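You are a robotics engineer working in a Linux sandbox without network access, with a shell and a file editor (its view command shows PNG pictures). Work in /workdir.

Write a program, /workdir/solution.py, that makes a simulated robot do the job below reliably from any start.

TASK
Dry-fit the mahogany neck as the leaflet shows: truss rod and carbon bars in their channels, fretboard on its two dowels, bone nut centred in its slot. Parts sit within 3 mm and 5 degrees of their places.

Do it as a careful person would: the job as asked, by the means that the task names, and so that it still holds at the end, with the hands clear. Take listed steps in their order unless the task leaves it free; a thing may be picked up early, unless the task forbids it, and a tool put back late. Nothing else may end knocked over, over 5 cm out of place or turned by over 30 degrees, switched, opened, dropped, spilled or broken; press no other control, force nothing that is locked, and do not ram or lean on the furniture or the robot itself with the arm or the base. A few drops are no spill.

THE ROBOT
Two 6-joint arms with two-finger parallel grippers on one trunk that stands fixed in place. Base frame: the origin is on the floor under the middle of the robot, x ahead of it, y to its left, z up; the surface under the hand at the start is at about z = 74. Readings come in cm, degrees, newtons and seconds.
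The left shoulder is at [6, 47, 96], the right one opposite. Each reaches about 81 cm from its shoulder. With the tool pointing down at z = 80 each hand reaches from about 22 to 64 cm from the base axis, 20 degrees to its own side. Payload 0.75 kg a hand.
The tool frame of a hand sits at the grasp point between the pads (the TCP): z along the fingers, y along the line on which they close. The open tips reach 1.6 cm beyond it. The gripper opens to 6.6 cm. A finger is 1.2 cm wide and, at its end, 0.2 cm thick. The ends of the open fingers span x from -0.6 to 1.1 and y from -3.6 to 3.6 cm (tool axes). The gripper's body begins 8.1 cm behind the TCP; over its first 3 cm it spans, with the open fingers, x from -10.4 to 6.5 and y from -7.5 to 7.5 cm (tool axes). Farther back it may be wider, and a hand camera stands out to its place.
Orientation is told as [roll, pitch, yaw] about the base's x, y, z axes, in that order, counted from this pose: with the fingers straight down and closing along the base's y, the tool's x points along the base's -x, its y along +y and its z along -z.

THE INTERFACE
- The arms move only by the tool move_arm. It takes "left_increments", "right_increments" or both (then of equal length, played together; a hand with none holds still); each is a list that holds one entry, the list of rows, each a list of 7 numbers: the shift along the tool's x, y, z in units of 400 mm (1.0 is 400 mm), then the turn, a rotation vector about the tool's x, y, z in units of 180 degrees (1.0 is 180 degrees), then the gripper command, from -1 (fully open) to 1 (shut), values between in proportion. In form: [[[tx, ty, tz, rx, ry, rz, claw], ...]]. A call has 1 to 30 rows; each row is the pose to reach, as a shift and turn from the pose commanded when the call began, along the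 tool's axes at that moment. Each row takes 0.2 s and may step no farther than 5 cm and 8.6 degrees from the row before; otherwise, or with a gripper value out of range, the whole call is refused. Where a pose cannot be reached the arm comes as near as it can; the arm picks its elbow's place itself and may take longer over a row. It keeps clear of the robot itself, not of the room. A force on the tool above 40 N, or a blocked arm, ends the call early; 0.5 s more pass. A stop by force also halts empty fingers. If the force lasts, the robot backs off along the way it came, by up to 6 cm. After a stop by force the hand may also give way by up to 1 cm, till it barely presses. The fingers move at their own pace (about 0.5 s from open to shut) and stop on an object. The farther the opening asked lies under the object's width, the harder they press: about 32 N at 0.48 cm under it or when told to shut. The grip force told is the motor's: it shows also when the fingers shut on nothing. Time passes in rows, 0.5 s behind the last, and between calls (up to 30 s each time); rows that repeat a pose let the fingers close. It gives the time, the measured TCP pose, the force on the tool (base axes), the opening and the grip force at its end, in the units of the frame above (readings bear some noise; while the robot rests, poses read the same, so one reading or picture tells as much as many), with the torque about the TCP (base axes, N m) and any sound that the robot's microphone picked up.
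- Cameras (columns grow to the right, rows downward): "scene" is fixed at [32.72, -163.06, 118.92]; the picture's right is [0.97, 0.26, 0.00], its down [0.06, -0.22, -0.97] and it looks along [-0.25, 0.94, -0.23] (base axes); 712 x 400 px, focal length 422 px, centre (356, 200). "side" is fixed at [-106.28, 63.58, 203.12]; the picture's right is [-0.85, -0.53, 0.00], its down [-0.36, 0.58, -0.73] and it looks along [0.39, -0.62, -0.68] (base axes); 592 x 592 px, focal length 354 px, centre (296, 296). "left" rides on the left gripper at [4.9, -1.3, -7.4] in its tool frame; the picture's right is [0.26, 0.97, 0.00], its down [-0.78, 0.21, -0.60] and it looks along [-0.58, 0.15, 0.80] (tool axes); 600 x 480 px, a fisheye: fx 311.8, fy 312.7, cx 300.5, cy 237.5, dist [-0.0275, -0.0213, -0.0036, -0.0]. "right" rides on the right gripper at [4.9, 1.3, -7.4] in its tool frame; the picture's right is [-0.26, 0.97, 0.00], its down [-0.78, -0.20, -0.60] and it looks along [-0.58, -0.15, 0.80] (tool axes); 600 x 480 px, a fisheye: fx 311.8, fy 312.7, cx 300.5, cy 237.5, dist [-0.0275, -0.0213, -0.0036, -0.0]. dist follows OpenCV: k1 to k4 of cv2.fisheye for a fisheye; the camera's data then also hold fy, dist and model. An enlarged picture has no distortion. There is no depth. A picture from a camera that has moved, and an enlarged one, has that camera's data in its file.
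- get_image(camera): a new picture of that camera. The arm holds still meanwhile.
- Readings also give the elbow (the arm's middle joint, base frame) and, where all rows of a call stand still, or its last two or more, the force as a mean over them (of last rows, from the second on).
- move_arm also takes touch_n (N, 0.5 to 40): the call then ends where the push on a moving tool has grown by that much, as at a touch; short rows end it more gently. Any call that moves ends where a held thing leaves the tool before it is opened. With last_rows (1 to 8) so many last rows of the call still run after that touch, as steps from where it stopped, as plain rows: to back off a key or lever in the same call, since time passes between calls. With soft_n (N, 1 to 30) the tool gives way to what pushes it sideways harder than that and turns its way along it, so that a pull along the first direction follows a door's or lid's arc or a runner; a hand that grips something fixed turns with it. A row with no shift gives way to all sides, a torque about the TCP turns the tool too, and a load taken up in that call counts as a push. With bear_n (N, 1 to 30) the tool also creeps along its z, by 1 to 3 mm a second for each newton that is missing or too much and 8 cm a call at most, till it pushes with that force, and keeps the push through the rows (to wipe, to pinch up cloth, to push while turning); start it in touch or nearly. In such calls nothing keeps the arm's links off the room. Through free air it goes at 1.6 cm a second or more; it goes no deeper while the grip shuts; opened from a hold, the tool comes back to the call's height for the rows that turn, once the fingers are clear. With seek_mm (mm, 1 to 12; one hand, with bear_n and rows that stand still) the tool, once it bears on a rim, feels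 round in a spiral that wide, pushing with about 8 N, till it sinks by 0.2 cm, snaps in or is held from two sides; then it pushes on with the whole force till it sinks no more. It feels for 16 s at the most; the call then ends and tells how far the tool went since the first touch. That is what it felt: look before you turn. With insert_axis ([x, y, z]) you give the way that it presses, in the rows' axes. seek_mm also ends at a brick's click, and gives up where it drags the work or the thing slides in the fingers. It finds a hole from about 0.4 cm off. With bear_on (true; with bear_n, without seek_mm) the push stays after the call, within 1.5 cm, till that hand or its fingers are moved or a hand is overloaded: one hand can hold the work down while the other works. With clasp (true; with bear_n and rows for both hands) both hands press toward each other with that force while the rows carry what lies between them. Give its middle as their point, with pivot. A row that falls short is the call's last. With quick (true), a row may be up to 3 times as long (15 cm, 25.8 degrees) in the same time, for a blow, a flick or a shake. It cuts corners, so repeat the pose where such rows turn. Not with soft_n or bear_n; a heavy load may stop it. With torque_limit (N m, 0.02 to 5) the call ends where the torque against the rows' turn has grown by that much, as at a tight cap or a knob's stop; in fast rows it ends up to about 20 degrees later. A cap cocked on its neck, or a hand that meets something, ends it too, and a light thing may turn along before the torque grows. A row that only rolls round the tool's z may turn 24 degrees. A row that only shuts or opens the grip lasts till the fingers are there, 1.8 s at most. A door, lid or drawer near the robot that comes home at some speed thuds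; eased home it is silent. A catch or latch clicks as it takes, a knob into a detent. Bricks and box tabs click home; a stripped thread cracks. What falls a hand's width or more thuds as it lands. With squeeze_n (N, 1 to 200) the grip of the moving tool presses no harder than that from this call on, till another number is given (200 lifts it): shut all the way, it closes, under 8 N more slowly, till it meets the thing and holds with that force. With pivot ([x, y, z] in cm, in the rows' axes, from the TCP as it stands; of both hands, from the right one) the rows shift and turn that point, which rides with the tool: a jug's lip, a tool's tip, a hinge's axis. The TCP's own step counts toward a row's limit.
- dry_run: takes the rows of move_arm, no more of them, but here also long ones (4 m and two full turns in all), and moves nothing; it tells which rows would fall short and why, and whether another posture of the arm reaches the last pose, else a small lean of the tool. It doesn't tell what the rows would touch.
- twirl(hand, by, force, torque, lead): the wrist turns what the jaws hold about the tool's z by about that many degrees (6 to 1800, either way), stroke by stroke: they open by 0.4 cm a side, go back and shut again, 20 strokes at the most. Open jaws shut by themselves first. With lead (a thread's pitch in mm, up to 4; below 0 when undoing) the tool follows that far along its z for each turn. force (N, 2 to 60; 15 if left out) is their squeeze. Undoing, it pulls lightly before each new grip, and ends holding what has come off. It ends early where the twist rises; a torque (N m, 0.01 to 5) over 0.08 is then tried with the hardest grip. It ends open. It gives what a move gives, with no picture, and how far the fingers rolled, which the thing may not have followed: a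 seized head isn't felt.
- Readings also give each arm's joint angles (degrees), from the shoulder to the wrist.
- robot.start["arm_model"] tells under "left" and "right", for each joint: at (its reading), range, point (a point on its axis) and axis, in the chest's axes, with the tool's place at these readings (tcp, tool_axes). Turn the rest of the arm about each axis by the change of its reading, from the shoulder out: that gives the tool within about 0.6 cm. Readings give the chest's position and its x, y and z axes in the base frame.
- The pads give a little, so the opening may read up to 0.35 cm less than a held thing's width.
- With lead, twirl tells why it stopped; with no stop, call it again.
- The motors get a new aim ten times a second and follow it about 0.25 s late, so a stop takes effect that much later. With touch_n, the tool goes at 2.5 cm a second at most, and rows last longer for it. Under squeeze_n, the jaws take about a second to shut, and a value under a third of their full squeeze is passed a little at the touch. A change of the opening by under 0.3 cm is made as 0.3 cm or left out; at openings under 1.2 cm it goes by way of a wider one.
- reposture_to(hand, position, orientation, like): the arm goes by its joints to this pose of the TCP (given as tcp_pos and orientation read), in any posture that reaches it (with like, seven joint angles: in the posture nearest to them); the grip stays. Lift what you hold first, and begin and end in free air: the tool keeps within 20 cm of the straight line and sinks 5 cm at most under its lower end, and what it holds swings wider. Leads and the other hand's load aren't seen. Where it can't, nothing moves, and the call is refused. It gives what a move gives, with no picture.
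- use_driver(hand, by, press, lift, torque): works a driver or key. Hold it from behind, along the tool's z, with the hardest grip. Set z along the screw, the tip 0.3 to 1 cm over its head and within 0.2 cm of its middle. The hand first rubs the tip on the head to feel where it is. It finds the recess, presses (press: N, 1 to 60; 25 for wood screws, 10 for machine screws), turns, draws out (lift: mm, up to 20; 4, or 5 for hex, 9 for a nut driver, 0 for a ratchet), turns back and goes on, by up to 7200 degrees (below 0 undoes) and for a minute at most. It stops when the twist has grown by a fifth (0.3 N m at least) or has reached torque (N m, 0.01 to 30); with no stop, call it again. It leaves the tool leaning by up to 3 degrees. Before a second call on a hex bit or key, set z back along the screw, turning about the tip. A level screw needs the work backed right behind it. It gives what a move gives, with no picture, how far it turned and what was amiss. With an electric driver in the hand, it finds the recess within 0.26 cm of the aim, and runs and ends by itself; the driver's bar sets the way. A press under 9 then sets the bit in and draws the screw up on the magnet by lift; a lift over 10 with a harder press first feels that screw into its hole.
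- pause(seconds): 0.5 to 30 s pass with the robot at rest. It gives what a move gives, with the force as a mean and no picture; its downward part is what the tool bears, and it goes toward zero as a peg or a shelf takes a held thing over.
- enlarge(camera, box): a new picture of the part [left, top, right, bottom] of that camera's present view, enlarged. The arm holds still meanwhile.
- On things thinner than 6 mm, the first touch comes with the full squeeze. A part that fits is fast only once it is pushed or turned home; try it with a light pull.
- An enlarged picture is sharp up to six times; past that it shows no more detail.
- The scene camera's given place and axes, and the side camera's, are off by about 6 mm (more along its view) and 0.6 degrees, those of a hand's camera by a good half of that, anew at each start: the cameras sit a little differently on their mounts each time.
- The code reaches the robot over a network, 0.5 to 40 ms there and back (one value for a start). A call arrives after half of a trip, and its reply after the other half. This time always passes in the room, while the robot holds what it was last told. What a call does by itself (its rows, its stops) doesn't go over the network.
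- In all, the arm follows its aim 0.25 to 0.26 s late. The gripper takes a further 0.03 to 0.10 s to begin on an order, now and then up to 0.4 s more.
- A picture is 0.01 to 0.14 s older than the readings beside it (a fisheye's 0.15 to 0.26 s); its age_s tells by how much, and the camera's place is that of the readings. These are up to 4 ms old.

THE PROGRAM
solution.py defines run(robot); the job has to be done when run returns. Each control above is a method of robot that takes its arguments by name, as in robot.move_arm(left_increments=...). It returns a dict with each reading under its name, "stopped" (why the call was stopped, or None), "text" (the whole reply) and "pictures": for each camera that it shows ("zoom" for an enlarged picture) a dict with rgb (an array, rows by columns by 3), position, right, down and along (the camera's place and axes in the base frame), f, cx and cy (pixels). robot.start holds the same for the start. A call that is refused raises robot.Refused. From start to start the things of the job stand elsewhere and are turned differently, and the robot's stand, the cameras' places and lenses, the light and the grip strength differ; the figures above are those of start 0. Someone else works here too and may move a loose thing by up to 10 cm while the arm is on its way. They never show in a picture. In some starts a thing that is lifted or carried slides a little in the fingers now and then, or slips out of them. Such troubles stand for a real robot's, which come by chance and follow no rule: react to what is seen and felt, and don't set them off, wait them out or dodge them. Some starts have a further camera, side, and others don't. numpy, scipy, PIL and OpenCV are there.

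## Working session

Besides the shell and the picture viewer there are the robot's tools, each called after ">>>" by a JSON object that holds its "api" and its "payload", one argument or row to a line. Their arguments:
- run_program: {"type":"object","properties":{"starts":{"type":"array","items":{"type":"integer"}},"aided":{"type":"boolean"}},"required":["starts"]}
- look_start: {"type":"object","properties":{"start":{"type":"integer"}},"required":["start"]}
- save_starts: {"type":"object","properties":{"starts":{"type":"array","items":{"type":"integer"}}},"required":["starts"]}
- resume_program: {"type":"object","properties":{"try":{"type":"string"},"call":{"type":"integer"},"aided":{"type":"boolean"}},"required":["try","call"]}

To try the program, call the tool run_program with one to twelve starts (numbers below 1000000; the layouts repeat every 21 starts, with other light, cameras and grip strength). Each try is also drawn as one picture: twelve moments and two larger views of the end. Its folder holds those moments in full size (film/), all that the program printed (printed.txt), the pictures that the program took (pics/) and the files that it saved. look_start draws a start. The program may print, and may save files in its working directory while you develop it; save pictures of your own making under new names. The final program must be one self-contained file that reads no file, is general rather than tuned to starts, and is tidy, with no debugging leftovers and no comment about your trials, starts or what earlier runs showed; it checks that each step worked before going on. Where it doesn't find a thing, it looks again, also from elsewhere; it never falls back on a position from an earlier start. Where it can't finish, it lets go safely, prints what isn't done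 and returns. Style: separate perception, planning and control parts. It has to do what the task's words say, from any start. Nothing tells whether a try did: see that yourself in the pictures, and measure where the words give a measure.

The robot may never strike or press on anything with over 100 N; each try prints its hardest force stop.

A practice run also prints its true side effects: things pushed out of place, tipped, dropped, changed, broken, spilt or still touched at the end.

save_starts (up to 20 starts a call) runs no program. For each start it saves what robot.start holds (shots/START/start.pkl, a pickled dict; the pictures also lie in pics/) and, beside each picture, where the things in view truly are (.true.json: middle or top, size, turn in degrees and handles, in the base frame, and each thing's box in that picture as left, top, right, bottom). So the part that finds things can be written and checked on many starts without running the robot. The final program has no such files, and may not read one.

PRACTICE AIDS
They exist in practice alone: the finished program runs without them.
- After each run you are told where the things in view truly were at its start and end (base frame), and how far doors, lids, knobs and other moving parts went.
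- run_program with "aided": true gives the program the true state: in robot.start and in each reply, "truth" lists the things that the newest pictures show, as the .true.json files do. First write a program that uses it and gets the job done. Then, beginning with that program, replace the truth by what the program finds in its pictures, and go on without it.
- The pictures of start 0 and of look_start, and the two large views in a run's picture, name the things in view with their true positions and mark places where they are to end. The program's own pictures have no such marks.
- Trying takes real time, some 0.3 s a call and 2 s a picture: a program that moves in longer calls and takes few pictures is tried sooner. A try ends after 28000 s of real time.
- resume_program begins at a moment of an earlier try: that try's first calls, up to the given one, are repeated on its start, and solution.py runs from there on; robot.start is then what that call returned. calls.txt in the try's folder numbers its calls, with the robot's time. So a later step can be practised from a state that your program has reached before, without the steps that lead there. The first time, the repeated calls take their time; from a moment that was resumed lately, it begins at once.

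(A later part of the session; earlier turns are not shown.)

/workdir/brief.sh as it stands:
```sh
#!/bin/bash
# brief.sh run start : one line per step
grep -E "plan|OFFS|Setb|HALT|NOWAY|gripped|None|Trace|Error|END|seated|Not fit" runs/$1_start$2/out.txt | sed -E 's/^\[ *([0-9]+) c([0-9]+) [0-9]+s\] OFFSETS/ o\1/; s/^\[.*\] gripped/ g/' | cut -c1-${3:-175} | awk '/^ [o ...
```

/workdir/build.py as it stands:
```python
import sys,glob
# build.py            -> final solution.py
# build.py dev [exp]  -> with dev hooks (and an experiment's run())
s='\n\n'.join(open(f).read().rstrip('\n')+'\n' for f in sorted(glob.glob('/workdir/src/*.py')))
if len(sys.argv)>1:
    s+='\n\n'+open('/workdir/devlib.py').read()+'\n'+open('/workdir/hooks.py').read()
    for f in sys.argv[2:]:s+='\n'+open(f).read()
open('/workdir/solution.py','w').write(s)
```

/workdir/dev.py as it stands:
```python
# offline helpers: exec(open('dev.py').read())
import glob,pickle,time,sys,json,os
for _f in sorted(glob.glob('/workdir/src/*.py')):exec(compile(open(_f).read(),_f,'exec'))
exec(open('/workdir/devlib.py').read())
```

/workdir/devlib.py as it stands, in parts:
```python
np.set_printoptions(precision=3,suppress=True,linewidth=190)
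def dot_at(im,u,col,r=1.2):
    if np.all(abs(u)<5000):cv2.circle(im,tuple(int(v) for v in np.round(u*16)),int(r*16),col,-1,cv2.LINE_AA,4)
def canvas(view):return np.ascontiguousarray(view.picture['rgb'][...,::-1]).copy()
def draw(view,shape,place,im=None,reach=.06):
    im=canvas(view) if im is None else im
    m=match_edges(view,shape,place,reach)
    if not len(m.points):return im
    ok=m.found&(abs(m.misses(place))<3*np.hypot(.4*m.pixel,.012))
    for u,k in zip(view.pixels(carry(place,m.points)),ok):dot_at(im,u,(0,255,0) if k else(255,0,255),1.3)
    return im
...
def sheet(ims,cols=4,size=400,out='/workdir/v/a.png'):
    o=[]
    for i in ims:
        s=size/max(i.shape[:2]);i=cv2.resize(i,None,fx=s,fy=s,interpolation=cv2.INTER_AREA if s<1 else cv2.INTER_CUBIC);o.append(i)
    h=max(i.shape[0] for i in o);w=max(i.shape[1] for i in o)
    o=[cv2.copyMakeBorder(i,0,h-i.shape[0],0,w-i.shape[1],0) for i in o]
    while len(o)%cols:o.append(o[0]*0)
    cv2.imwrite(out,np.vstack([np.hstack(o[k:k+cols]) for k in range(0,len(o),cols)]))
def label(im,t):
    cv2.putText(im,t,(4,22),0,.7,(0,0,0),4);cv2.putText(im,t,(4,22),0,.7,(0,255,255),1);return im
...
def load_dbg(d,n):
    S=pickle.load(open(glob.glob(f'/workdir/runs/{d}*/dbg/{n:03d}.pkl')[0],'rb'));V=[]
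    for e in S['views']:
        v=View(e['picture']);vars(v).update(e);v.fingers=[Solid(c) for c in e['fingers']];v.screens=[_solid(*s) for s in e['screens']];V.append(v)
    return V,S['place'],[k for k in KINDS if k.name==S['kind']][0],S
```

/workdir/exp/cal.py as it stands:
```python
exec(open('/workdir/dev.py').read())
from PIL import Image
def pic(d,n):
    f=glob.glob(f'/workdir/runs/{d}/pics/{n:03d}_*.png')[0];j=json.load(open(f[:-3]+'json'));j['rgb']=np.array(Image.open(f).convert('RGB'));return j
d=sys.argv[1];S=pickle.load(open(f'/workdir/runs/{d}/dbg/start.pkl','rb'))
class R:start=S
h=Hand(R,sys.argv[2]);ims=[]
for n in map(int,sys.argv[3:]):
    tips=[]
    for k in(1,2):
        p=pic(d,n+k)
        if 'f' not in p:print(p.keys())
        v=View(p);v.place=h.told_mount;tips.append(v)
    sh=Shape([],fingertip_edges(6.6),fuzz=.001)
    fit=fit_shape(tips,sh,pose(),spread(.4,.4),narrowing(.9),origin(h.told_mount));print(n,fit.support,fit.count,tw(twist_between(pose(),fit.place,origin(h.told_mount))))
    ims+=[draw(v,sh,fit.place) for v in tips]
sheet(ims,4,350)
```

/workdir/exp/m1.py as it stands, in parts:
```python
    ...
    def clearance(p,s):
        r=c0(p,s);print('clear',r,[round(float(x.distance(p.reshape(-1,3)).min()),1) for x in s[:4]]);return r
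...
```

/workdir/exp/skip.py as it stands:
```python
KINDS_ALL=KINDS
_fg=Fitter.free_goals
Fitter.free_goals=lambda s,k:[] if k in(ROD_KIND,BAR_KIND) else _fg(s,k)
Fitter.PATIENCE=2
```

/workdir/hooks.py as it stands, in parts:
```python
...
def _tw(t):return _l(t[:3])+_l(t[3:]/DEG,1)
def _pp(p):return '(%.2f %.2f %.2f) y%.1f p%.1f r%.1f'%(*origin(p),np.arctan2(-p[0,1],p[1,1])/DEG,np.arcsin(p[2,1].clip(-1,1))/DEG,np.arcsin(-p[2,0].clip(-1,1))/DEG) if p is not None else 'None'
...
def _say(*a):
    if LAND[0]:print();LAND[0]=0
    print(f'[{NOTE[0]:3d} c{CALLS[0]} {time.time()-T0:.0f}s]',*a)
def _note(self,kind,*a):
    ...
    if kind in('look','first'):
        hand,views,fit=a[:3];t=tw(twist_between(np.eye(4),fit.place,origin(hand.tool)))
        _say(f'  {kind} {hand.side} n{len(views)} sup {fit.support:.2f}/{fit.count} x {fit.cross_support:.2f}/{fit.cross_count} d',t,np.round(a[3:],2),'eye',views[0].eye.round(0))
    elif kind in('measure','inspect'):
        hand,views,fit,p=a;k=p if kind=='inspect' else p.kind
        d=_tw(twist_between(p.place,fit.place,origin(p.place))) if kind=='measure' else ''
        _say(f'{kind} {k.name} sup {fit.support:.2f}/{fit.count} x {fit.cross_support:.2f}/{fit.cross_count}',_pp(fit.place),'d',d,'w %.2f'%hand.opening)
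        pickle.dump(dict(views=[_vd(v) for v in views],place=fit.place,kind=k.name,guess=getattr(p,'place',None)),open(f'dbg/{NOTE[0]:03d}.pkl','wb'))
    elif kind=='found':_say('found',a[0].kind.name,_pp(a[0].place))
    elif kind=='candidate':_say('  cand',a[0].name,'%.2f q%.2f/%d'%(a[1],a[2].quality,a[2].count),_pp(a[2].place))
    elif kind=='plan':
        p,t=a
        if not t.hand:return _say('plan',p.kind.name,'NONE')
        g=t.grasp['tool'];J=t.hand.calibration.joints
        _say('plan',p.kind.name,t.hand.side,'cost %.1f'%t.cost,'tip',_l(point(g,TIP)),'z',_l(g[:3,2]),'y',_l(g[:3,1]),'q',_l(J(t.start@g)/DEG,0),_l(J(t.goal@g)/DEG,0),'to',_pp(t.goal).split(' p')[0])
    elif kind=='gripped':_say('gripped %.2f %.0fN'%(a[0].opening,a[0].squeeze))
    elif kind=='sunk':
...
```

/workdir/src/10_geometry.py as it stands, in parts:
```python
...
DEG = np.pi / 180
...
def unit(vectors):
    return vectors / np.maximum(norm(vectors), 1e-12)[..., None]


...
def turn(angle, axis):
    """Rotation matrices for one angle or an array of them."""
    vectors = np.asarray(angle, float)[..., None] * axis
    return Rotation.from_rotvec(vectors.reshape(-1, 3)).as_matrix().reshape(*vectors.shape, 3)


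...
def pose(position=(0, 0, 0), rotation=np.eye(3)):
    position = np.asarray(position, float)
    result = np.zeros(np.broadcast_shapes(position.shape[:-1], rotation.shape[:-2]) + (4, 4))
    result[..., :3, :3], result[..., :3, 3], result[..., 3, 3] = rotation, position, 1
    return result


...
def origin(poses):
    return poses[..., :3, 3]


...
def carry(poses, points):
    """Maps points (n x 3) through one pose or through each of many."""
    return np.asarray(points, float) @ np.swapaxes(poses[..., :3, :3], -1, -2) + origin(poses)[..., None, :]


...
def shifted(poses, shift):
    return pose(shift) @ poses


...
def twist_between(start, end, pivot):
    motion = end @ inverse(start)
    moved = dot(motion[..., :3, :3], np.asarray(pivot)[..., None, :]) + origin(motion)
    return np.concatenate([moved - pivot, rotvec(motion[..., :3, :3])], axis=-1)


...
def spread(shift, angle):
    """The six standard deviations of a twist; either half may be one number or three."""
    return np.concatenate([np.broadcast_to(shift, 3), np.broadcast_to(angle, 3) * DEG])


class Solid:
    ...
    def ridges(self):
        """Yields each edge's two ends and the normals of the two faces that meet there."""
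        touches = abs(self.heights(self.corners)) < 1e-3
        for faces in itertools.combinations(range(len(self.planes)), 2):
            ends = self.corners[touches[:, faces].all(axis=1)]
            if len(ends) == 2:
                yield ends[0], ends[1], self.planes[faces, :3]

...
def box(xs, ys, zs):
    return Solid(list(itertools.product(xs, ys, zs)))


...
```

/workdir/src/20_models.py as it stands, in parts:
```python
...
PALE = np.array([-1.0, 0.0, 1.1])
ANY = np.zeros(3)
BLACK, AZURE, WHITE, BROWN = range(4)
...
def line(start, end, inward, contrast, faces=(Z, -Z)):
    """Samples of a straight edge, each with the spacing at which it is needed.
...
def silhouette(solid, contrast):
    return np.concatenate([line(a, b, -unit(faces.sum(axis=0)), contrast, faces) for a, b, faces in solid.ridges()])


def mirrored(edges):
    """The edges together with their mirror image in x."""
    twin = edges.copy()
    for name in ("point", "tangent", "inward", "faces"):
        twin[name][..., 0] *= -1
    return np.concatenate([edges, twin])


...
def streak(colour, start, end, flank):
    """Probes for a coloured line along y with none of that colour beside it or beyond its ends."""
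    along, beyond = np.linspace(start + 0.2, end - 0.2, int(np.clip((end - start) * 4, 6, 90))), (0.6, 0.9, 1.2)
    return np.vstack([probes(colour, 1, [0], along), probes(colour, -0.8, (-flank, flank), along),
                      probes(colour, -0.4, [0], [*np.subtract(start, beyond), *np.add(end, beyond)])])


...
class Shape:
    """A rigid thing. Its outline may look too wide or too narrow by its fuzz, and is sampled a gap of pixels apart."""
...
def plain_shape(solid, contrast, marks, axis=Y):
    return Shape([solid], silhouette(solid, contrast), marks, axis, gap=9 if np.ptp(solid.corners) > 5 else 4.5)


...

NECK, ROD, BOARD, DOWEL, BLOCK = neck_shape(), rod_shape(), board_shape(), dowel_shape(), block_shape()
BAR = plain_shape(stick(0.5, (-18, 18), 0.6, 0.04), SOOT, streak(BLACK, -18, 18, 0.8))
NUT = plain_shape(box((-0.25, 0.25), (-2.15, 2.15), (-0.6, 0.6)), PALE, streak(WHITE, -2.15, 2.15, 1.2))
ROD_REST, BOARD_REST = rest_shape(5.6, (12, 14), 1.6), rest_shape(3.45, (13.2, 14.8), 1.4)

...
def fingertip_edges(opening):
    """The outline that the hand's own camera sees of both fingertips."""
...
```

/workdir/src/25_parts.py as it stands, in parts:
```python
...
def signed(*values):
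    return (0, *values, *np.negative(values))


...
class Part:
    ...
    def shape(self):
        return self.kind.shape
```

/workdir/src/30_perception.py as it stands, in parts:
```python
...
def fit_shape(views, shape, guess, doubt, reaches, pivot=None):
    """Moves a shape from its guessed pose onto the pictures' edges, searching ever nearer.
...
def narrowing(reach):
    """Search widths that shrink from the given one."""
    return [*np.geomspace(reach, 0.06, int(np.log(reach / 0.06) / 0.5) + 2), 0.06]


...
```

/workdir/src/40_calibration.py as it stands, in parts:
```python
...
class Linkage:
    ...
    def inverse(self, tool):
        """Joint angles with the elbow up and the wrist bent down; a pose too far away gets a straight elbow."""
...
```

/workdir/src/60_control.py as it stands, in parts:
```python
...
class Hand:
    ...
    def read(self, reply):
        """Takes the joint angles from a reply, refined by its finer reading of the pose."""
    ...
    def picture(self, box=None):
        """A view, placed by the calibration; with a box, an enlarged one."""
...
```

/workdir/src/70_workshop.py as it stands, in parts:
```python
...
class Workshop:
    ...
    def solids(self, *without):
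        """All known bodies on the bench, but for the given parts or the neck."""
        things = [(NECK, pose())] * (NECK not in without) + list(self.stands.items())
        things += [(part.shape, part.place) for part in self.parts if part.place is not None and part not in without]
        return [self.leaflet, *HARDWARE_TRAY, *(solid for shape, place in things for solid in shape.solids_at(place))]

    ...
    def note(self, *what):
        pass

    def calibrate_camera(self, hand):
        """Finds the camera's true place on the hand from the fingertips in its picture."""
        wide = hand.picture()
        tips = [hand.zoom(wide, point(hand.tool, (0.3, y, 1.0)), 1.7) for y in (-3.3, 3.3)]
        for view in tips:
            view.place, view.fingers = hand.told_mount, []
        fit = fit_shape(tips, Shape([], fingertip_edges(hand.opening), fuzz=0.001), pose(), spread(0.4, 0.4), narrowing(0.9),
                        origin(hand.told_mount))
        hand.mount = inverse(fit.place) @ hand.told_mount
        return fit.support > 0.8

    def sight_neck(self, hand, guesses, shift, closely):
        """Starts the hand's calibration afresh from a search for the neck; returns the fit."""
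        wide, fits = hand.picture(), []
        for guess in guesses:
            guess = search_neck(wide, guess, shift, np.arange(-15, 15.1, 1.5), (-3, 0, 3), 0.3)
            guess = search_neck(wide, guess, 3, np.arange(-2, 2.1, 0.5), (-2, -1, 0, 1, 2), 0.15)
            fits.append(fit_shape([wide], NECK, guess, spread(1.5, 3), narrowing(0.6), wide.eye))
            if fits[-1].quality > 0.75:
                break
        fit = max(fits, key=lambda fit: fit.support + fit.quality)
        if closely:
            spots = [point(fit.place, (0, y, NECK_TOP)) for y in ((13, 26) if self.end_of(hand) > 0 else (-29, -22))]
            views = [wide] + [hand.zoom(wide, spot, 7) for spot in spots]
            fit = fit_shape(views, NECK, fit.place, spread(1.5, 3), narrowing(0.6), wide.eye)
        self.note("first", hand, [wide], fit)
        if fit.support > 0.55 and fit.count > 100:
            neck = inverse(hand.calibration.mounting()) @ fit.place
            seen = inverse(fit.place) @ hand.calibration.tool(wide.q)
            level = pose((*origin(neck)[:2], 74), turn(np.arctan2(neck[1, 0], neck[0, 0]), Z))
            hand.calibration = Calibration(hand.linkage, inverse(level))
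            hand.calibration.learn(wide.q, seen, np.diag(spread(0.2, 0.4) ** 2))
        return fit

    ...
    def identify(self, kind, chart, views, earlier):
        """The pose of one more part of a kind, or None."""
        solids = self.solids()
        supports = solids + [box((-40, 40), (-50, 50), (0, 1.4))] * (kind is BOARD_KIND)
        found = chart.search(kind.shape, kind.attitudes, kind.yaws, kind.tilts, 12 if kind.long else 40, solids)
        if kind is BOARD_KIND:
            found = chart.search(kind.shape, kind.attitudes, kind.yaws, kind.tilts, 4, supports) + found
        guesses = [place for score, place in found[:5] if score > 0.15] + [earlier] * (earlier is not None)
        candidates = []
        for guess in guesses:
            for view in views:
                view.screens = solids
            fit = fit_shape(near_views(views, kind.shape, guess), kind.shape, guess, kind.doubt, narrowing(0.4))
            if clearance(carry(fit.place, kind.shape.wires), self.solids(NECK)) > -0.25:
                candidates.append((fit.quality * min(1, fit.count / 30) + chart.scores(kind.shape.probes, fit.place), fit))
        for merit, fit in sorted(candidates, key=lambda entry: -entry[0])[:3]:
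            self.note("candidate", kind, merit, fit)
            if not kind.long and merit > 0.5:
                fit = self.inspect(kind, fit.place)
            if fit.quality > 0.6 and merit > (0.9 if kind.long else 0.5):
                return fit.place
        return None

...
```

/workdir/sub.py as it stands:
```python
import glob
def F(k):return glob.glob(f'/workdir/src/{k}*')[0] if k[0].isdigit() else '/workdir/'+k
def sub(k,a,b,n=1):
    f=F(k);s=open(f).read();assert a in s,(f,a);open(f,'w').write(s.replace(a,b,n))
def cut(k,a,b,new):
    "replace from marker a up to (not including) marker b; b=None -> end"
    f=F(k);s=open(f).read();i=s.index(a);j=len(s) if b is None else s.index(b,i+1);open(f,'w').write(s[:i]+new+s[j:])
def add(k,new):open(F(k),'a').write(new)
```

View /workdir/v/a.png

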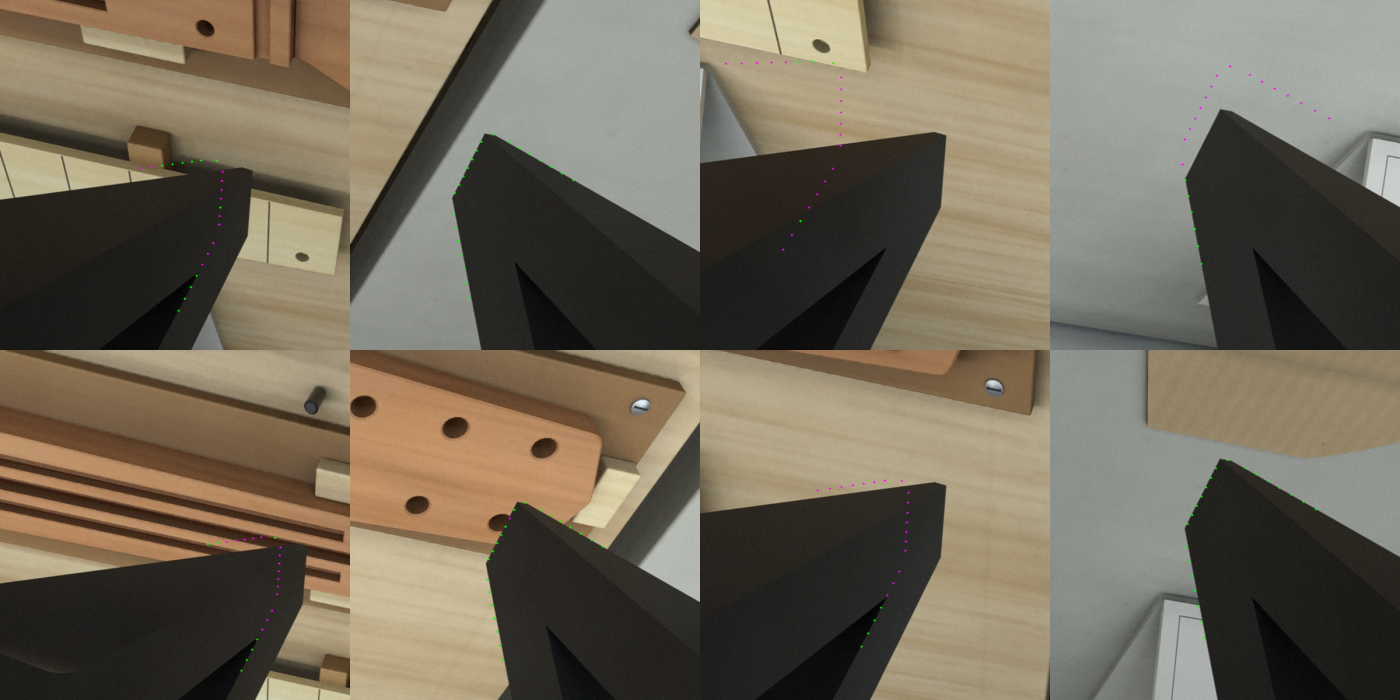

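```bash
cd /workdir; cat > /tmp/p4.py <<'EOF'
exec(open('/workdir/sub.py').read())
sub('70','''            if clearance(carry(fit.place, kind.shape.wires), self.solids(NECK)) > -0.25:''','''            others = self.solids(NECK)
            if clearance(origin(fit.place), others) > 0.1 and clearance(carry(fit.place, kind.shape.wires), others) > -0.25:''')
cut('70','        fit = fit_shape(tips, Shape([]','    def sight_neck','''        shape = Shape([], fingertip_edges(hand.opening), fuzz=0.001)
        for shift in sorted(itertools.product(signed(0.45), repeat=3), key=norm):
            fit = fit_shape(tips, shape, pose(shift), spread(0.4, 0.4), narrowing(0.6), origin(hand.told_mount))
            if fit.support > 0.85:
                hand.mount = inverse(fit.place) @ hand.told_mount
                return True
        return False

''')
sub('20','''def mirrored(edges):''','''def creases(solid):
    """The edges between two faces that are both in sight."""
    return np.concatenate([line(a, b, unit(faces[0] - faces[1]), ANY, faces * [[1], [-1]]) for a, b, faces in solid.ridges()])


def mirrored(edges):''')
sub('20','''NUT = plain_shape(box((-0.25, 0.25), (-2.15, 2.15), (-0.6, 0.6)), PALE, streak(WHITE, -2.15, 2.15, 1.2))
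''','''NUT = nut_shape()
''')
sub('20','''NECK, ROD, BOARD, DOWEL, BLOCK =''','''def nut_shape():
    body = box((-0.25, 0.25), (-2.15, 2.15), (-0.6, 0.6))
    return Shape([body], np.concatenate([silhouette(body, PALE), creases(body)]), streak(WHITE, -2.15, 2.15, 1.2), gap=6)


NECK, ROD, BOARD, DOWEL, BLOCK =''')
EOF
python3 /tmp/p4.py; sed -i 's/^    fit=fit_shape(tips,sh,pose(),.*;print/    for shift in sorted(itertools.product(signed(0.45), repeat=3), key=norm):\n        fit=fit_shape(tips,sh,pose(shift),spread(.4,.4),narrowing(.6),origin(h.told_mount))\n        if fit.support>.85:break\n    print(shift,end=" ");print/' exp/cal.py; python3 exp/cal.py 022_start10 left 70 75 81 87 92
cat > exp/nut.py <<'EOF'
exec(open('/workdir/dev.py').read())
from hooks_pp import _pp
ims=[]
for f in sorted(glob.glob('/workdir/runs/02[012]*/out.txt')):
    d=f.split('/')[-2];L=open(f).read().split('\n')
    for i,l in enumerate(L):
        if 'inspect nut' in l and int(l[1:4])<100:
            n=int(l[1:4]);V,p,k,S=load_dbg(d,n)
            c=[x for x in L[:i] if 'cand nut' in x][-1];x,y,z=map(float,c[c.index('(')+1:c.index(')')].split());a=[float(t[1:]) for t in c.split(') ')[1].split()]
            g=pose((x,y,z),turn(a[0]*DEG,Z)@turn(a[1]*DEG,X)@turn(a[2]*DEG,Y))
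            print(d,n,c[c.index('cand'):])
            for nm,G,r in(('.7',g,.7),('.3',g,.3)):
                fit=fit_shape(V,NUT,G,2*k.doubt,narrowing(r));print('   ',nm,'%.2f/%d x %.2f m%.0f'%(fit.support,fit.count,fit.cross_support,fit.merit),_pp(fit.place))
            if fit.support>.45:ims+=[label(draw(v,NUT,fit.place),d[4:]) for v in V if v.picture.get('model')!='fisheye'][:1]
sheet(ims[:12],6,260)
EOF
python3 - <<'EOF'
import re
s=open('/workdir/hooks.py').read()
open('/workdir/hooks_pp.py','w').write("import numpy as np\nDEG=np.pi/180\ndef origin(p):return p[:3,3]\n"+[l for l in s.split('\n') if l.startswith('def _pp')][0]+'\n')
EOF
PYTHONPATH=/workdir python3 exp/nut.py
```

```text
(0, 0, 0.45) 70 0.9090909090909091 44 [-0.798  0.256  1.014  0.008 -0.23  -0.138]
(np.float64(-0.45), 0, 0) 75 1.0 44 [-0.81   0.254  1.005  0.001 -0.145 -0.142]
(np.float64(-0.45), 0, 0) 81 0.9545454545454546 44 [-0.818  0.266  1.002  0.048 -0.071 -0.103]
(0, 0, 0.45) 87 1.0 44 [-0.798  0.253  1.013 -0.007 -0.239 -0.156]
(np.float64(-0.45), 0, 0) 92 1.0 44 [-0.81   0.254  1.005 -0.001 -0.148 -0.15 ]Traceback (most recent call last):
  File "/workdir/exp/nut.py", line 1, in <module>
    exec(open('/workdir/dev.py').read())
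    ~~~~^^^^^^^^^^^^^^^^^^^^^^^^^^^^^^^^
  File "<string>", line 3, in <module>
  File "/workdir/src/00_head.py", line 12, in <module>
    import cv2
ModuleNotFoundError: No module named 'cv2'
```

```bash
cd /workdir; cat > /tmp/p5.py <<'EOF'
exec(open('/workdir/sub.py').read())
cut('70','        for view in tips:\n','    def sight_neck','''        for view in tips:
            view.place, view.fingers = pose(), []
        shape = Shape([], fingertip_edges(hand.opening), fuzz=0.001)
        for shift in sorted(itertools.product(signed(1), signed(1), signed(0.7, 1.4, 2.1)), key=norm):
            guess = shifted(inverse(hand.told_mount), np.multiply(shift, (0.45, 0.45, 1)))
            fit = fit_shape(tips, shape, guess, spread((0.4, 0.4, 0.8), 0.4), narrowing(0.6), 0 * Z)
            if fit.support > 0.85:
                hand.mount = inverse(fit.place)
                self.note("mount", twist_between(hand.told_mount, hand.mount, origin(hand.mount)), shift, fit.support)
                return True
        return False

''')
sub('dev.py',"def dot_at",open('/workdir/hooks_pp.py').read().split('\n')[3]+"\ndef dot_at")
sub('exp/nut.py','from hooks_pp import _pp\n','')
EOF
python3 /tmp/p5.py; rm hooks_pp.py; python3 exp/nut.py
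```

```text
Traceback (most recent call last):
  File "/tmp/p5.py", line 15, in <module>
    sub('dev.py',"def dot_at",open('/workdir/hooks_pp.py').read().split('\n')[3]+"\ndef dot_at")
    ~~~^^^^^^^^^^^^^^^^^^^^^^^^^^^^^^^^^^^^^^^^^^^^^^^^^^^^^^^^^^^^^^^^^^^^^^^^^^^^^^^^^^^^^^^^^
  File "<string>", line 4, in sub
AssertionError: ('/workdir/dev.py', 'def dot_at')
Traceback (most recent call last):
  File "/workdir/exp/nut.py", line 2, in <module>
    from hooks_pp import _pp
ModuleNotFoundError: No module named 'hooks_pp'
```

View /workdir/v/a.png

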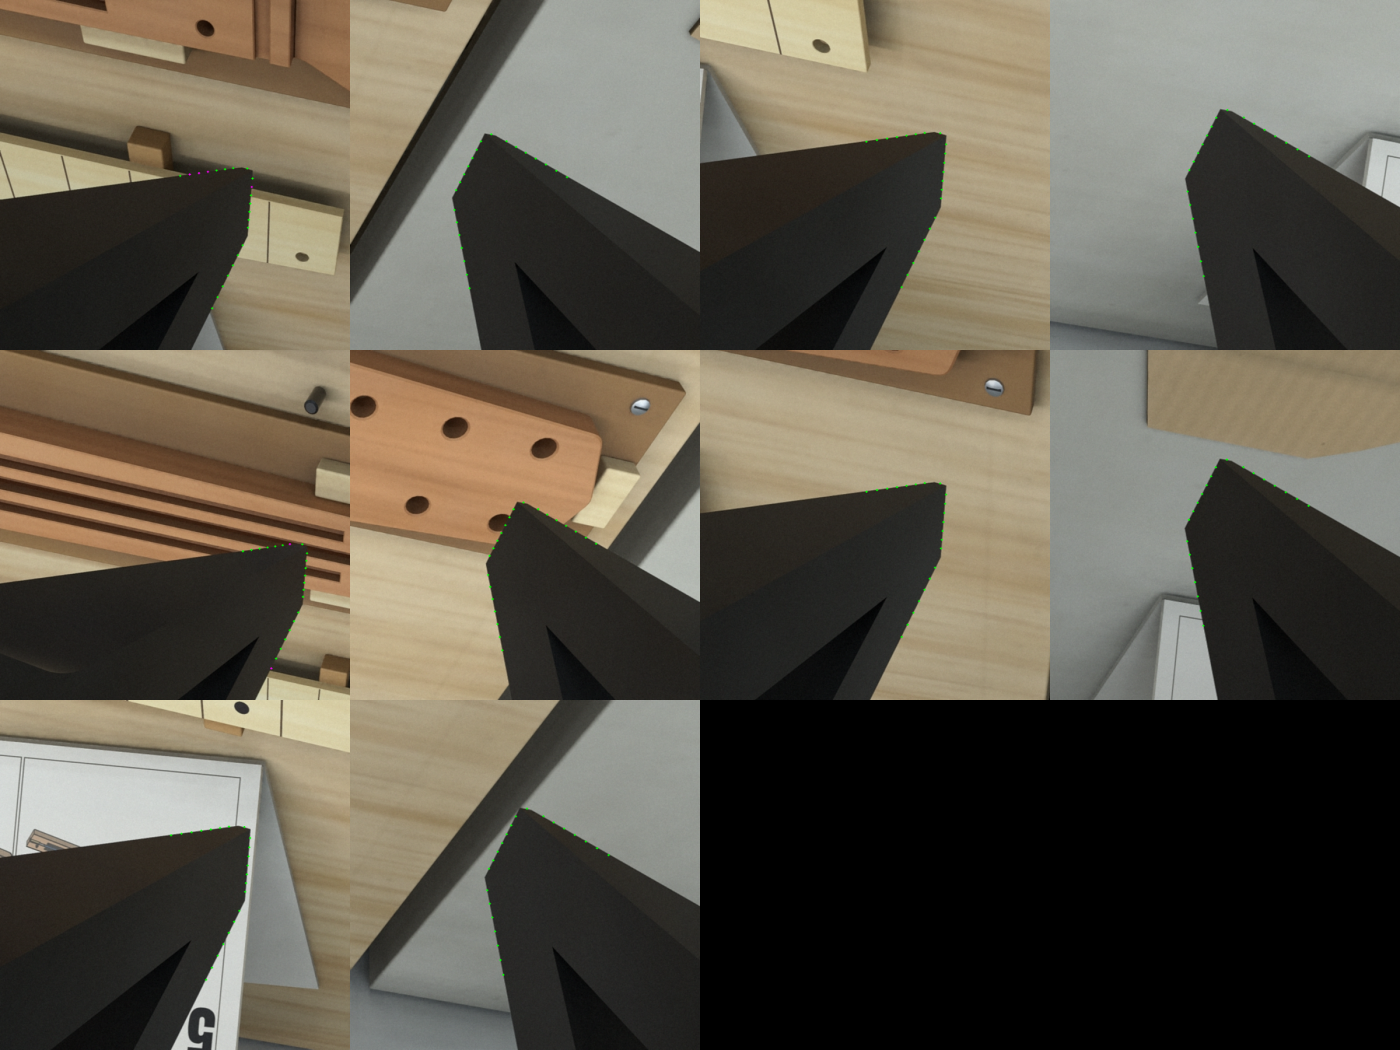

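```bash
cd /workdir; grep '^def _pp' hooks.py >> dev.py; sed -i '/hooks_pp/d' exp/nut.py; grep -n "mount\"" src/70*; python3 exp/nut.py
```

```text
86:                self.note("mount", twist_between(hand.told_mount, hand.mount, origin(hand.mount)), shift, fit.support)
020_start0 32 cand nut 1.37 q0.71/96 (-7.10 32.23 0.66) y-1.0 p-1.3 r8.5
    .7 0.95/308 x 0.94 m449 (-6.99 32.24 0.57) y-1.0 p-0.2 r-3.1
    .3 0.95/308 x 0.92 m444 (-6.99 32.24 0.57) y-1.1 p-0.2 r-3.2
020_start21 32 cand nut 1.59 q0.80/103 (-7.09 32.22 0.69) y-1.2 p0.3 r5.9
    .7 0.97/307 x 0.94 m454 (-7.01 32.25 0.59) y-1.1 p-0.4 r-3.2
    .3 0.97/305 x 0.88 m430 (-7.04 32.25 0.60) y-1.0 p0.2 r-1.2
020_start34 32 cand nut 1.81 q0.98/128 (7.12 0.59 0.59) y26.3 p-0.4 r-0.8
    .7 0.95/301 x 0.81 m390 (7.06 0.54 0.71) y26.0 p-0.8 r-0.7
    .3 0.95/301 x 0.81 m390 (7.06 0.54 0.71) y26.0 p-0.8 r-0.7
020_start5 32 cand nut 1.65 q0.88/148 (-10.37 4.63 1.56) y173.7 p-26.4 r-0.7
    .7 0.94/314 x 0.85 m370 (-10.33 4.66 1.46) y173.5 p-25.9 r-0.3
    .3 0.94/314 x 0.85 m370 (-10.33 4.66 1.46) y173.5 p-25.9 r-0.3
021_start13 32 cand nut 1.79 q0.98/132 (7.12 0.58 0.60) y26.3 p0.3 r-1.0
    .7 0.96/301 x 0.84 m402 (7.07 0.60 0.66) y26.1 p-0.6 r-0.3
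    .3 0.96/301 x 0.84 m402 (7.07 0.60 0.66) y26.1 p-0.6 r-0.3
021_start3 32 cand nut 1.30 q0.78/69 (-18.68 33.34 0.62) y139.1 p-0.2 r7.0
    .7 0.84/298 x 0.51 m265 (-18.77 33.40 0.66) y139.2 p-0.1 r1.9
    .3 0.84/298 x 0.50 m260 (-18.77 33.40 0.66) y139.2 p-0.1 r1.9
022_start10 40 cand nut 1.64 q0.85/325 (-19.50 20.76 0.76) y12.6 p10.9 r0.5
    .7 0.88/311 x 0.65 m338 (-19.56 20.84 0.79) y12.9 p-0.3 r3.5
    .3 0.88/311 x 0.65 m338 (-19.56 20.84 0.78) y12.9 p-0.3 r3.6
022_start13 32 cand nut 1.75 q0.95/322 (7.11 0.59 0.59) y26.3 p-0.3 r-1.6
    .7 0.96/301 x 0.84 m401 (7.06 0.57 0.69) y25.9 p-0.8 r-0.1
    .3 0.96/301 x 0.85 m406 (7.06 0.57 0.69) y25.9 p-0.8 r-0.1
022_start13 72 cand nut 1.82 q0.93/324 (7.11 0.59 0.66) y26.4 p-0.9 r-1.5
    .7 0.96/301 x 0.84 m402 (7.07 0.58 0.65) y26.1 p-0.6 r-0.1
    .3 0.96/301 x 0.82 m397 (7.08 0.58 0.64) y26.1 p-0.6 r-0.3
022_start3 32 cand nut 1.29 q0.74/170 (-18.68 33.34 0.67) y139.1 p-0.3 r6.5
    .7 0.84/298 x 0.57 m282 (-18.77 33.40 0.65) y139.1 p-0.1 r1.9
    .3 0.84/298 x 0.57 m282 (-18.77 33.41 0.66) y139.2 p-0.1 r1.8
022_start3 36 cand nut 0.53 q0.37/142 (2.31 -32.57 2.39) y92.4 p46.3 r5.7
    .7 0.17/166 x 0.27 m9 (2.13 -32.70 2.48) y95.3 p50.9 r1.9
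    .3 0.14/173 x 0.17 m-21 (2.27 -32.71 2.43) y92.6 p48.3 r5.8
```

```bash
cd /workdir; python3 - <<'EOF'
exec(open('/workdir/sub.py').read())
sub('hooks.py',"    elif kind=='found'","    elif kind=='mount':_say('mount',_tw(a[0]),a[1:])\n    elif kind=='found'")
EOF
python3 build.py dev exp/skip.py; python3 -c "import solution" 
```

```text
(no output)
```

>>> {"api": "run_program", "payload": {
  "starts": [13,3,10]
}}

```text
start 13: the program ran to its end; ended at 619 s after 406 calls; force stops 0; side effects: none; picture: runs/023_start13/film.png
truly, at the start (base frame, cm): blue truss rod middle [33.5, -13.0, 75.8], turned -90.0 degrees; carbon bar middle [25.1, -13.0, 75.7], turned -90.0 degrees; carbon bar middle [29.3, -13.0, 75.7], turned -90.0 degrees; dotted fretboard middle [54.7, -10.6, 75.7], turned -90.0 degrees; black dowel middle [34.4, 10.6, 74.9], turned -82.0 degrees; black dowel middle [36.1, -6.3, 74.9], turned 133.0 degrees; bone top nut middle [50.1, -4.8, 74.6], turned 116.0 degrees; dowel block middle [29.5, 19.0, 75.0], turned -90.0 degrees; mahogany neck middle [43.0, -5.4, 76.0], turned -90.0 degrees; rod rest middle [29.3, -13.0, 74.8], turned -90.0 degrees; gold speed knob middle [33.5, -47.3, 76.5], turned 90.0 degrees; thumbwheel post middle [39.3, -47.5, 76.5], turned 90.0 degrees; gold speed knob middle [27.7, -47.3, 76.5], turned 90.0 degrees; tailpiece stud middle [44.5, -47.5, 76.3], turned 90.0 degrees; fretboard rest middle [54.7, -10.6, 74.7], turned -90.0 degrees; cream switch tip middle [33.5, -52.5, 77.0], turned 90.0 degrees
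truly, at the end (base frame, cm): blue truss rod middle [33.5, -13.0, 75.8], turned -90.0 degrees; carbon bar middle [25.1, -13.0, 75.7], turned -90.0 degrees; carbon bar middle [29.3, -13.0, 75.7], turned -90.0 degrees; dotted fretboard middle [54.7, -10.6, 75.7], turned -90.0 degrees; black dowel middle [34.4, 10.6, 74.9], turned -82.0 degrees; bone top nut middle [50.1, -4.8, 74.6], turned 116.0 degrees; gold speed knob middle [27.7, -47.3, 76.5], turned 90.0 degrees; gold speed knob middle [33.5, -47.3, 76.5], turned 90.0 degrees; gold speed knob middle [27.7, -52.5, 76.5], turned 90.0 degrees; cream switch tip middle [33.5, -52.5, 77.0], turned 90.0 degrees; brown pickup box right lid wing middle [28.2, 50.7, 74.1], turned to 0.0 degrees (shut 90.0, open 0.0); thumbwheel post middle [39.3, -47.5, 76.5], turned 90.0 degrees; brown pickup box lid flap middle [39.5, 41.2, 74.1], turned to 0.0 degrees (shut 90.0, open 0.0); gold speed knob middle [27.7, -57.7, 76.5], turned 90.0 degrees; thumbwheel post middle [39.3, -52.5, 76.5], turned 90.0 degrees; knurled switch nut middle [33.5, -57.7, 76.7], turned 90.0 degrees
truly, parts that move: brown pickup box right lid wing turns from 90 (shut) to 0 (open) degrees: 0 at the start, 0 to 0 on the way, 0 at the end; brown pickup box lid flap turns from 90 (shut) to 0 (open) degrees: 0 at the start, 0 to 0 on the way, 0 at the end; brown pickup box lid turns from 90 (shut) to 0 (open) degrees: 0 at the start, 0 to 0 on the way, 0 at the end; brown pickup box right back ear turns from 90 (shut) to 0 (open) degrees: 0 at the start, 0 to 0 on the way, 0 at the end; brown pickup box back wall turns from 90 (shut) to 0 (open) degrees: -0 at the start, -0 to -0 on the way, -0 at the end; brown pickup box left lid wing turns from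 90 (shut) to 0 (open) degrees: 0 at the start, 0 to 0 on the way, 0 at the end

start 3: the program ran to its end; ended at 728 s after 488 calls; force stops 1, the hardest at 40 N; side effects: none; picture: runs/023_start3/film.png
truly, at the start (base frame, cm): blue truss rod middle [37.6, -26.8, 75.8], turned -83.0 degrees; carbon bar middle [29.3, -27.8, 75.7], turned -83.0 degrees; carbon bar middle [33.5, -27.3, 75.7], turned -83.0 degrees; dotted fretboard middle [60.4, -31.2, 75.7], turned -87.0 degrees; black dowel middle [53.9, -1.7, 74.9], turned -90.0 degrees; black dowel middle [41.4, 2.2, 74.9], turned 89.0 degrees; bone top nut middle [29.3, 12.9, 74.6], turned 49.0 degrees; dowel block middle [34.5, 4.0, 75.0], turned -90.0 degrees; rod rest middle [33.5, -27.3, 74.8], turned -83.0 degrees; mahogany neck middle [48.0, -20.4, 76.0], turned -90.0 degrees; brown pickup box lid flap middle [44.5, 26.2, 74.1], turned to 0.0 degrees (shut 90.0, open 0.0); fretboard rest middle [60.4, -31.2, 74.7], turned -87.0 degrees; gold speed knob middle [38.5, -62.3, 76.5], turned 90.0 degrees; gold speed knob middle [32.7, -62.3, 76.5], turned 90.0 degrees; thumbwheel post middle [44.3, -62.5, 76.5], turned 90.0 degrees; brown pickup box right lid wing middle [33.3, 35.7, 74.1], turned to 0.0 degrees (shut 90.0, open 0.0)
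truly, at the end (base frame, cm): blue truss rod middle [37.6, -26.8, 75.8], turned -83.0 degrees; carbon bar middle [29.3, -27.8, 75.7], turned -83.0 degrees; carbon bar middle [33.5, -27.3, 75.7], turned -83.0 degrees; dotted fretboard middle [60.4, -31.2, 75.7], turned -87.0 degrees; black dowel middle [40.7, -8.5, 74.3], turned -98.0 degrees; bone top nut middle [29.3, 12.9, 74.6], turned 49.0 degrees; brown pickup box right lid wing middle [33.3, 35.7, 74.1], turned to 0.0 degrees (shut 90.0, open 0.0); brown pickup box right back ear middle [32.2, 46.4, 74.1], turned to 0.0 degrees (shut 90.0, open 0.0); rod rest middle [33.5, -27.3, 74.8], turned -83.0 degrees; brown pickup box right side middle [32.2, 57.2, 74.1], turned to 0.0 degrees (shut 90.0, open 0.0); brown pickup box lid middle [44.5, 36.0, 74.1], turned to 0.0 degrees (shut 90.0, open 0.0); brown pickup box back wall middle [44.5, 46.3, 74.1], turned to -0.0 degrees (shut 90.0, open 0.0); gold speed knob middle [32.7, -62.3, 76.5], turned 90.0 degrees; gold speed knob middle [38.5, -62.3, 76.5], turned 90.0 degrees; brown pickup box lid flap middle [44.5, 26.2, 74.1], turned to 0.0 degrees (shut 90.0, open 0.0); brown pickup box middle [44.5, 57.2, 74.1], turned -180.0 degrees
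truly, parts that move: brown pickup box lid flap turns from 90 (shut) to 0 (open) degrees: 0 at the start, 0 to 0 on the way, 0 at the end; brown pickup box right lid wing turns from 90 (shut) to 0 (open) degrees: 0 at the start, 0 to 0 on the way, 0 at the end; brown pickup box right back ear turns from 90 (shut) to 0 (open) degrees: 0 at the start, 0 to 0 on the way, 0 at the end; brown pickup box right side turns from 90 (shut) to 0 (open) degrees: 0 at the start, 0 to 0 on the way, 0 at the end; brown pickup box lid turns from 90 (shut) to 0 (open) degrees: 0 at the start, 0 to 0 on the way, 0 at the end; brown pickup box back wall turns from 90 (shut) to 0 (open) degrees: -0 at the start, -0 to -0 on the way, -0 at the end; brown pickup box left lid wing turns from 90 (shut) to 0 (open) degrees: 0 at the start, 0 to 0 on the way, 0 at the end; brown pickup box left back ear turns from 90 (shut) to 0 (open) degrees: 0 at the start, 0 to 0 on the way, 0 at the end

start 10: the program ran to its end; ended at 1228 s after 775 calls; force stops 0; side effects: none; picture: runs/023_start10/film.png
truly, at the start (base frame, cm): blue truss rod middle [37.0, -22.4, 75.8], turned -94.0 degrees; carbon bar middle [28.6, -21.8, 75.7], turned -94.0 degrees; carbon bar middle [32.8, -22.1, 75.7], turned -94.0 degrees; dotted fretboard middle [60.1, -20.1, 75.7], turned -91.0 degrees; black dowel middle [36.0, 16.4, 74.9], turned 151.0 degrees; black dowel middle [41.8, -7.9, 74.9], turned -42.0 degrees; bone top nut middle [28.6, 5.3, 74.6], turned 103.0 degrees; dowel block middle [34.5, 9.0, 75.0], turned -90.0 degrees; rod rest middle [32.8, -22.1, 74.8], turned -94.0 degrees; mahogany neck middle [48.0, -15.4, 76.0], turned -90.0 degrees; brown pickup box lid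 flap middle [44.5, 31.2, 74.1], turned to 0.0 degrees (shut 90.0, open 0.0); brown pickup box right lid wing middle [33.2, 40.7, 74.1], turned to 0.0 degrees (shut 90.0, open 0.0); fretboard rest middle [60.1, -20.1, 74.7], turned -91.0 degrees; brown pickup box lid middle [44.5, 41.1, 74.1], turned to 0.0 degrees (shut 90.0, open 0.0)
truly, at the end (base frame, cm): blue truss rod middle [37.0, -22.4, 75.8], turned -94.0 degrees; carbon bar middle [28.6, -21.8, 75.7], turned -94.0 degrees; carbon bar middle [32.8, -22.1, 75.7], turned -94.0 degrees; dotted fretboard middle [60.1, -20.1, 75.7], turned -91.0 degrees; black dowel middle [36.3, 15.9, 74.9], turned 161.0 degrees; bone top nut middle [28.6, 5.3, 74.6], turned 103.0 degrees; brown pickup box right lid wing middle [33.2, 40.7, 74.1], turned to 0.0 degrees (shut 90.0, open 0.0); brown pickup box right back ear middle [32.2, 51.4, 74.1], turned to 0.0 degrees (shut 90.0, open 0.0); gold speed knob middle [32.7, -57.3, 76.5], turned 90.0 degrees; gold speed knob middle [38.5, -57.3, 76.5], turned 90.0 degrees; brown pickup box lid middle [44.5, 41.1, 74.1], turned to 0.0 degrees (shut 90.0, open 0.0); rod rest middle [32.8, -22.1, 74.8], turned -94.0 degrees; gold speed knob middle [32.7, -62.5, 76.5], turned 90.0 degrees; brown pickup box lid flap middle [44.5, 31.2, 74.1], turned to 0.0 degrees (shut 90.0, open 0.0); brown pickup box back wall middle [44.5, 51.4, 74.1], turned to -0.0 degrees (shut 90.0, open 0.0); thumbwheel post middle [44.3, -57.5, 76.5], turned 90.0 degrees
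truly, parts that move: brown pickup box lid flap turns from 90 (shut) to 0 (open) degrees: 0 at the start, 0 to 0 on the way, 0 at the end; brown pickup box right lid wing turns from 90 (shut) to 0 (open) degrees: 0 at the start, 0 to 0 on the way, 0 at the end; brown pickup box lid turns from 90 (shut) to 0 (open) degrees: 0 at the start, 0 to 0 on the way, 0 at the end; brown pickup box right back ear turns from 90 (shut) to 0 (open) degrees: 0 at the start, 0 to 0 on the way, 0 at the end; brown pickup box back wall turns from 90 (shut) to 0 (open) degrees: -0 at the start, -0 to -0 on the way, -0 at the end; brown pickup box right side turns from 90 (shut) to 0 (open) degrees: 0 at the start, 0 to 0 on the way, 0 at the end; brown pickup box left lid wing turns from 90 (shut) to 0 (open) degrees: 0 at the start, 0 to 0 on the way, 0 at the end; brown pickup box left back ear turns from 90 (shut) to 0 (open) degrees: 0 at the start, 0 to 0 on the way, 0 at the end
```

```bash
cd /workdir; rm -rf dbg out.txt; for s in 13 3 10; do ./brief.sh 023 $s; echo; done
```

```text
[ 46 c137 229s] plan dowel right cost 0.2 tip [0 0 0.3] z [0 0 -1] y [1 0 0] q [54 44 80 -2 56 -125] [18 28 106 -2 47 1] to (1.25 -29.21 2.80) y110.0
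 g 0.47 24N o65 [0.05 0.03 0.92] [0.04 0.05 0.92] o70 [0.05 0.04 0.62] [0.11 0.09 0.62]
Setback: the dowel is not where it should be.
[ 75 c233 406s] HALT right t: 343.4 | left_tcp_pos: [25.76, 40.07, 100.09] | left_orientation: [-1.5, -1.4, 0.7] | left_ft_force: [-0.1, -0.6, -1.0] | left_torque: [0.01, -0.0
[ 75 c235 408s] NOWAY right q [ 21.  29.  95.  -6.  63. -34.] other [-20. -27. 128.   0.  79. -20.] [[73.0, 71.0, 23.0, 0.0, 87.0, 74.0]] [-19.57  15.98   4.66]
[ 75 c237 409s] NOWAY right q [ 21.  27.  95.  -6.  65. -34.] other [-19. -28. 127.  -0.  79. -20.] [[70.0, 73.0, 19.0, -0.0, 88.0, 117.0]] [-16.7   15.68   4.66]
[ 75 c239 411s] NOWAY right q [ 22.  26.  95.  -6.  67. -34.] other [-19. -26. 127.   0.  80. -19.] [[68.0, 107.0, -51.0, -0.0, 126.0, 25.0]] [-13.68  16.3    4.66]
[ 92 c330 528s] found fretboard None
[ 95 c330 533s] found truss rod None
[ 99 c330 535s] found carbon bar None
[103 c330 538s] found carbon bar None
[121 c372 605s] found dowel None
[134 c403 637s] found dowel None
Setback: the dowel was not found.
Not fitted: dowel, fretboard, nut.
[134 c406 639s] END

[ 46 c137 225s] plan dowel right cost 0.6 tip [0 -0.24 0.39] z [0 -0.34 -0.94] y [1 0 0] q [56 54 63 -11 47 35] [4 33 99 -22 54 113] to (1.25 -29.21 2.80) y-0.0
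 g 0.47 25N o65 [0.04 0 0.79] [0.01 -0.1 0.78] o70 [0.04 -0.06 0.33] [0.02 -0.13 0.32] o75 [0.05 0.06 0.4] [0.04 -0.06 0.39] o81 [-0.02 0.02 0.35] [0.12 -0.02 0.35]
[ 83 c252 387s] HALT right t: 350.6 | left_tcp_pos: [45.98, -13.42, 92.27] | left_orientation: [7.2, 77.7, 106.0] | left_ft_force: [-0.1, -0.1, -0.2] | left_torque: [0.0, -0.0
Setback: the right arm stopped: stopped in row 13 (right hand): the force on the tool passed its limit at 40 N (the readings are from after the stop); the commanded pose is no
[123 c372 567s] plan dowel right cost 1.3 tip [0 -0.22 0.43] z [0 -0.5 -0.87] y [1 0 0] q [43 58 57 -1 36 9] [49 47 74 -31 44 73] to (1.25 13.15 2.80) y90.0
 g 0.47 24N o142 [0.01 0 0.38] [-0.03 -0.02 0.38] o147 [0.25 0.08 0.58] [-0.49 0.09 0.42]
Setback: the dowel is not where it should be.
[151 c464 713s] NOWAY right q [ 49.  45.  75. -30.  45.  72.] other [-19. -28. 128.  -1.  79. -19.] [[42.0, 77.0, 11.0, 3.0, 88.0, 6.0]] [ 6.4  19.08  4.42]
      land 7/-34 45/-144 5/-11Not fitted: dowel, fretboard, nut.
[155 c488 744s] END

[ 46 c138 235s] plan dowel right cost 0.3 tip [0 0 0.3] z [0 0 -1] y [1 0 0] q [47 49 70 2 61 -131] [3 32 99 2 50 -54] to (1.25 -29.21 2.80) y150.0
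 g 0.46 33N o65 [0.07 0 0.76] [0.1 0.16 0.75] o70 [0.23 0.58 0.79] [-0.33 -0.25 0.48] o75 [0.37 0.69 0.19] [-0.17 -0.13 -0.1]
Setback: the dowel is not where it should be.
[ 80 c257 464s] HALT right t: 391.2 | left_tcp_pos: [25.73, 40.03, 100.61] | left_orientation: [-1.6, -2.0, -0.3] | left_ft_force: [-0.1, 0.0, 0.1] | left_torque: [-0.04, -0.0
[ 80 c259 465s] NOWAY right q [ 18.  42.  81. -32.  82. -49.] other [-19. -27. 127.  -0.  79. -19.] [[50.0, 80.0, 12.0, 32.0, 112.0, 58.0]] [-15.59  15.89   4.37]
[ 97 c352 580s] found fretboard None
[104 c352 590s] found carbon bar None
[120 c380 640s] plan dowel left cost 3.2 tip [0 -0.15 0.42] z [0 0.64 -0.77] y [1 0 0] q [-27 33 119 -79 38 -47] [-40 54 65 -46 37 -111] to (1.25 13.15 2.80) y-170.0
 g 0.46 33N o139 [0.03 -0.31 1.28] [0.05 -0.01 1.26] o157 [0.07 0.09 1.14] [0.3 -0.4 1.06] o171 [0.46 -0.29 1.27] [0.38 -0.02 1.25] o181 [0.09 -0.14 1.14] [0.09 -0.09 1.14] o191 [0.1 0.02 0.79] [0.11 -0.06 0.79] o196 [0.11 0.03 0.76] [0.13 -0.15 0.75] o201 [0.19 -0.58 0.25] [0.12 -0.39 0.24] o219 [0.61 -0.47 1.27] [0.53 -0.26 1.25] o229 [0.19 -0.06 1.11] [0.21 -0.23 1.11]
Setback: the dowel does not go in.
      land 24/-57 23/34 8/-6Not fitted: dowel, fretboard, nut.
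[233 c775 1263s] END
```

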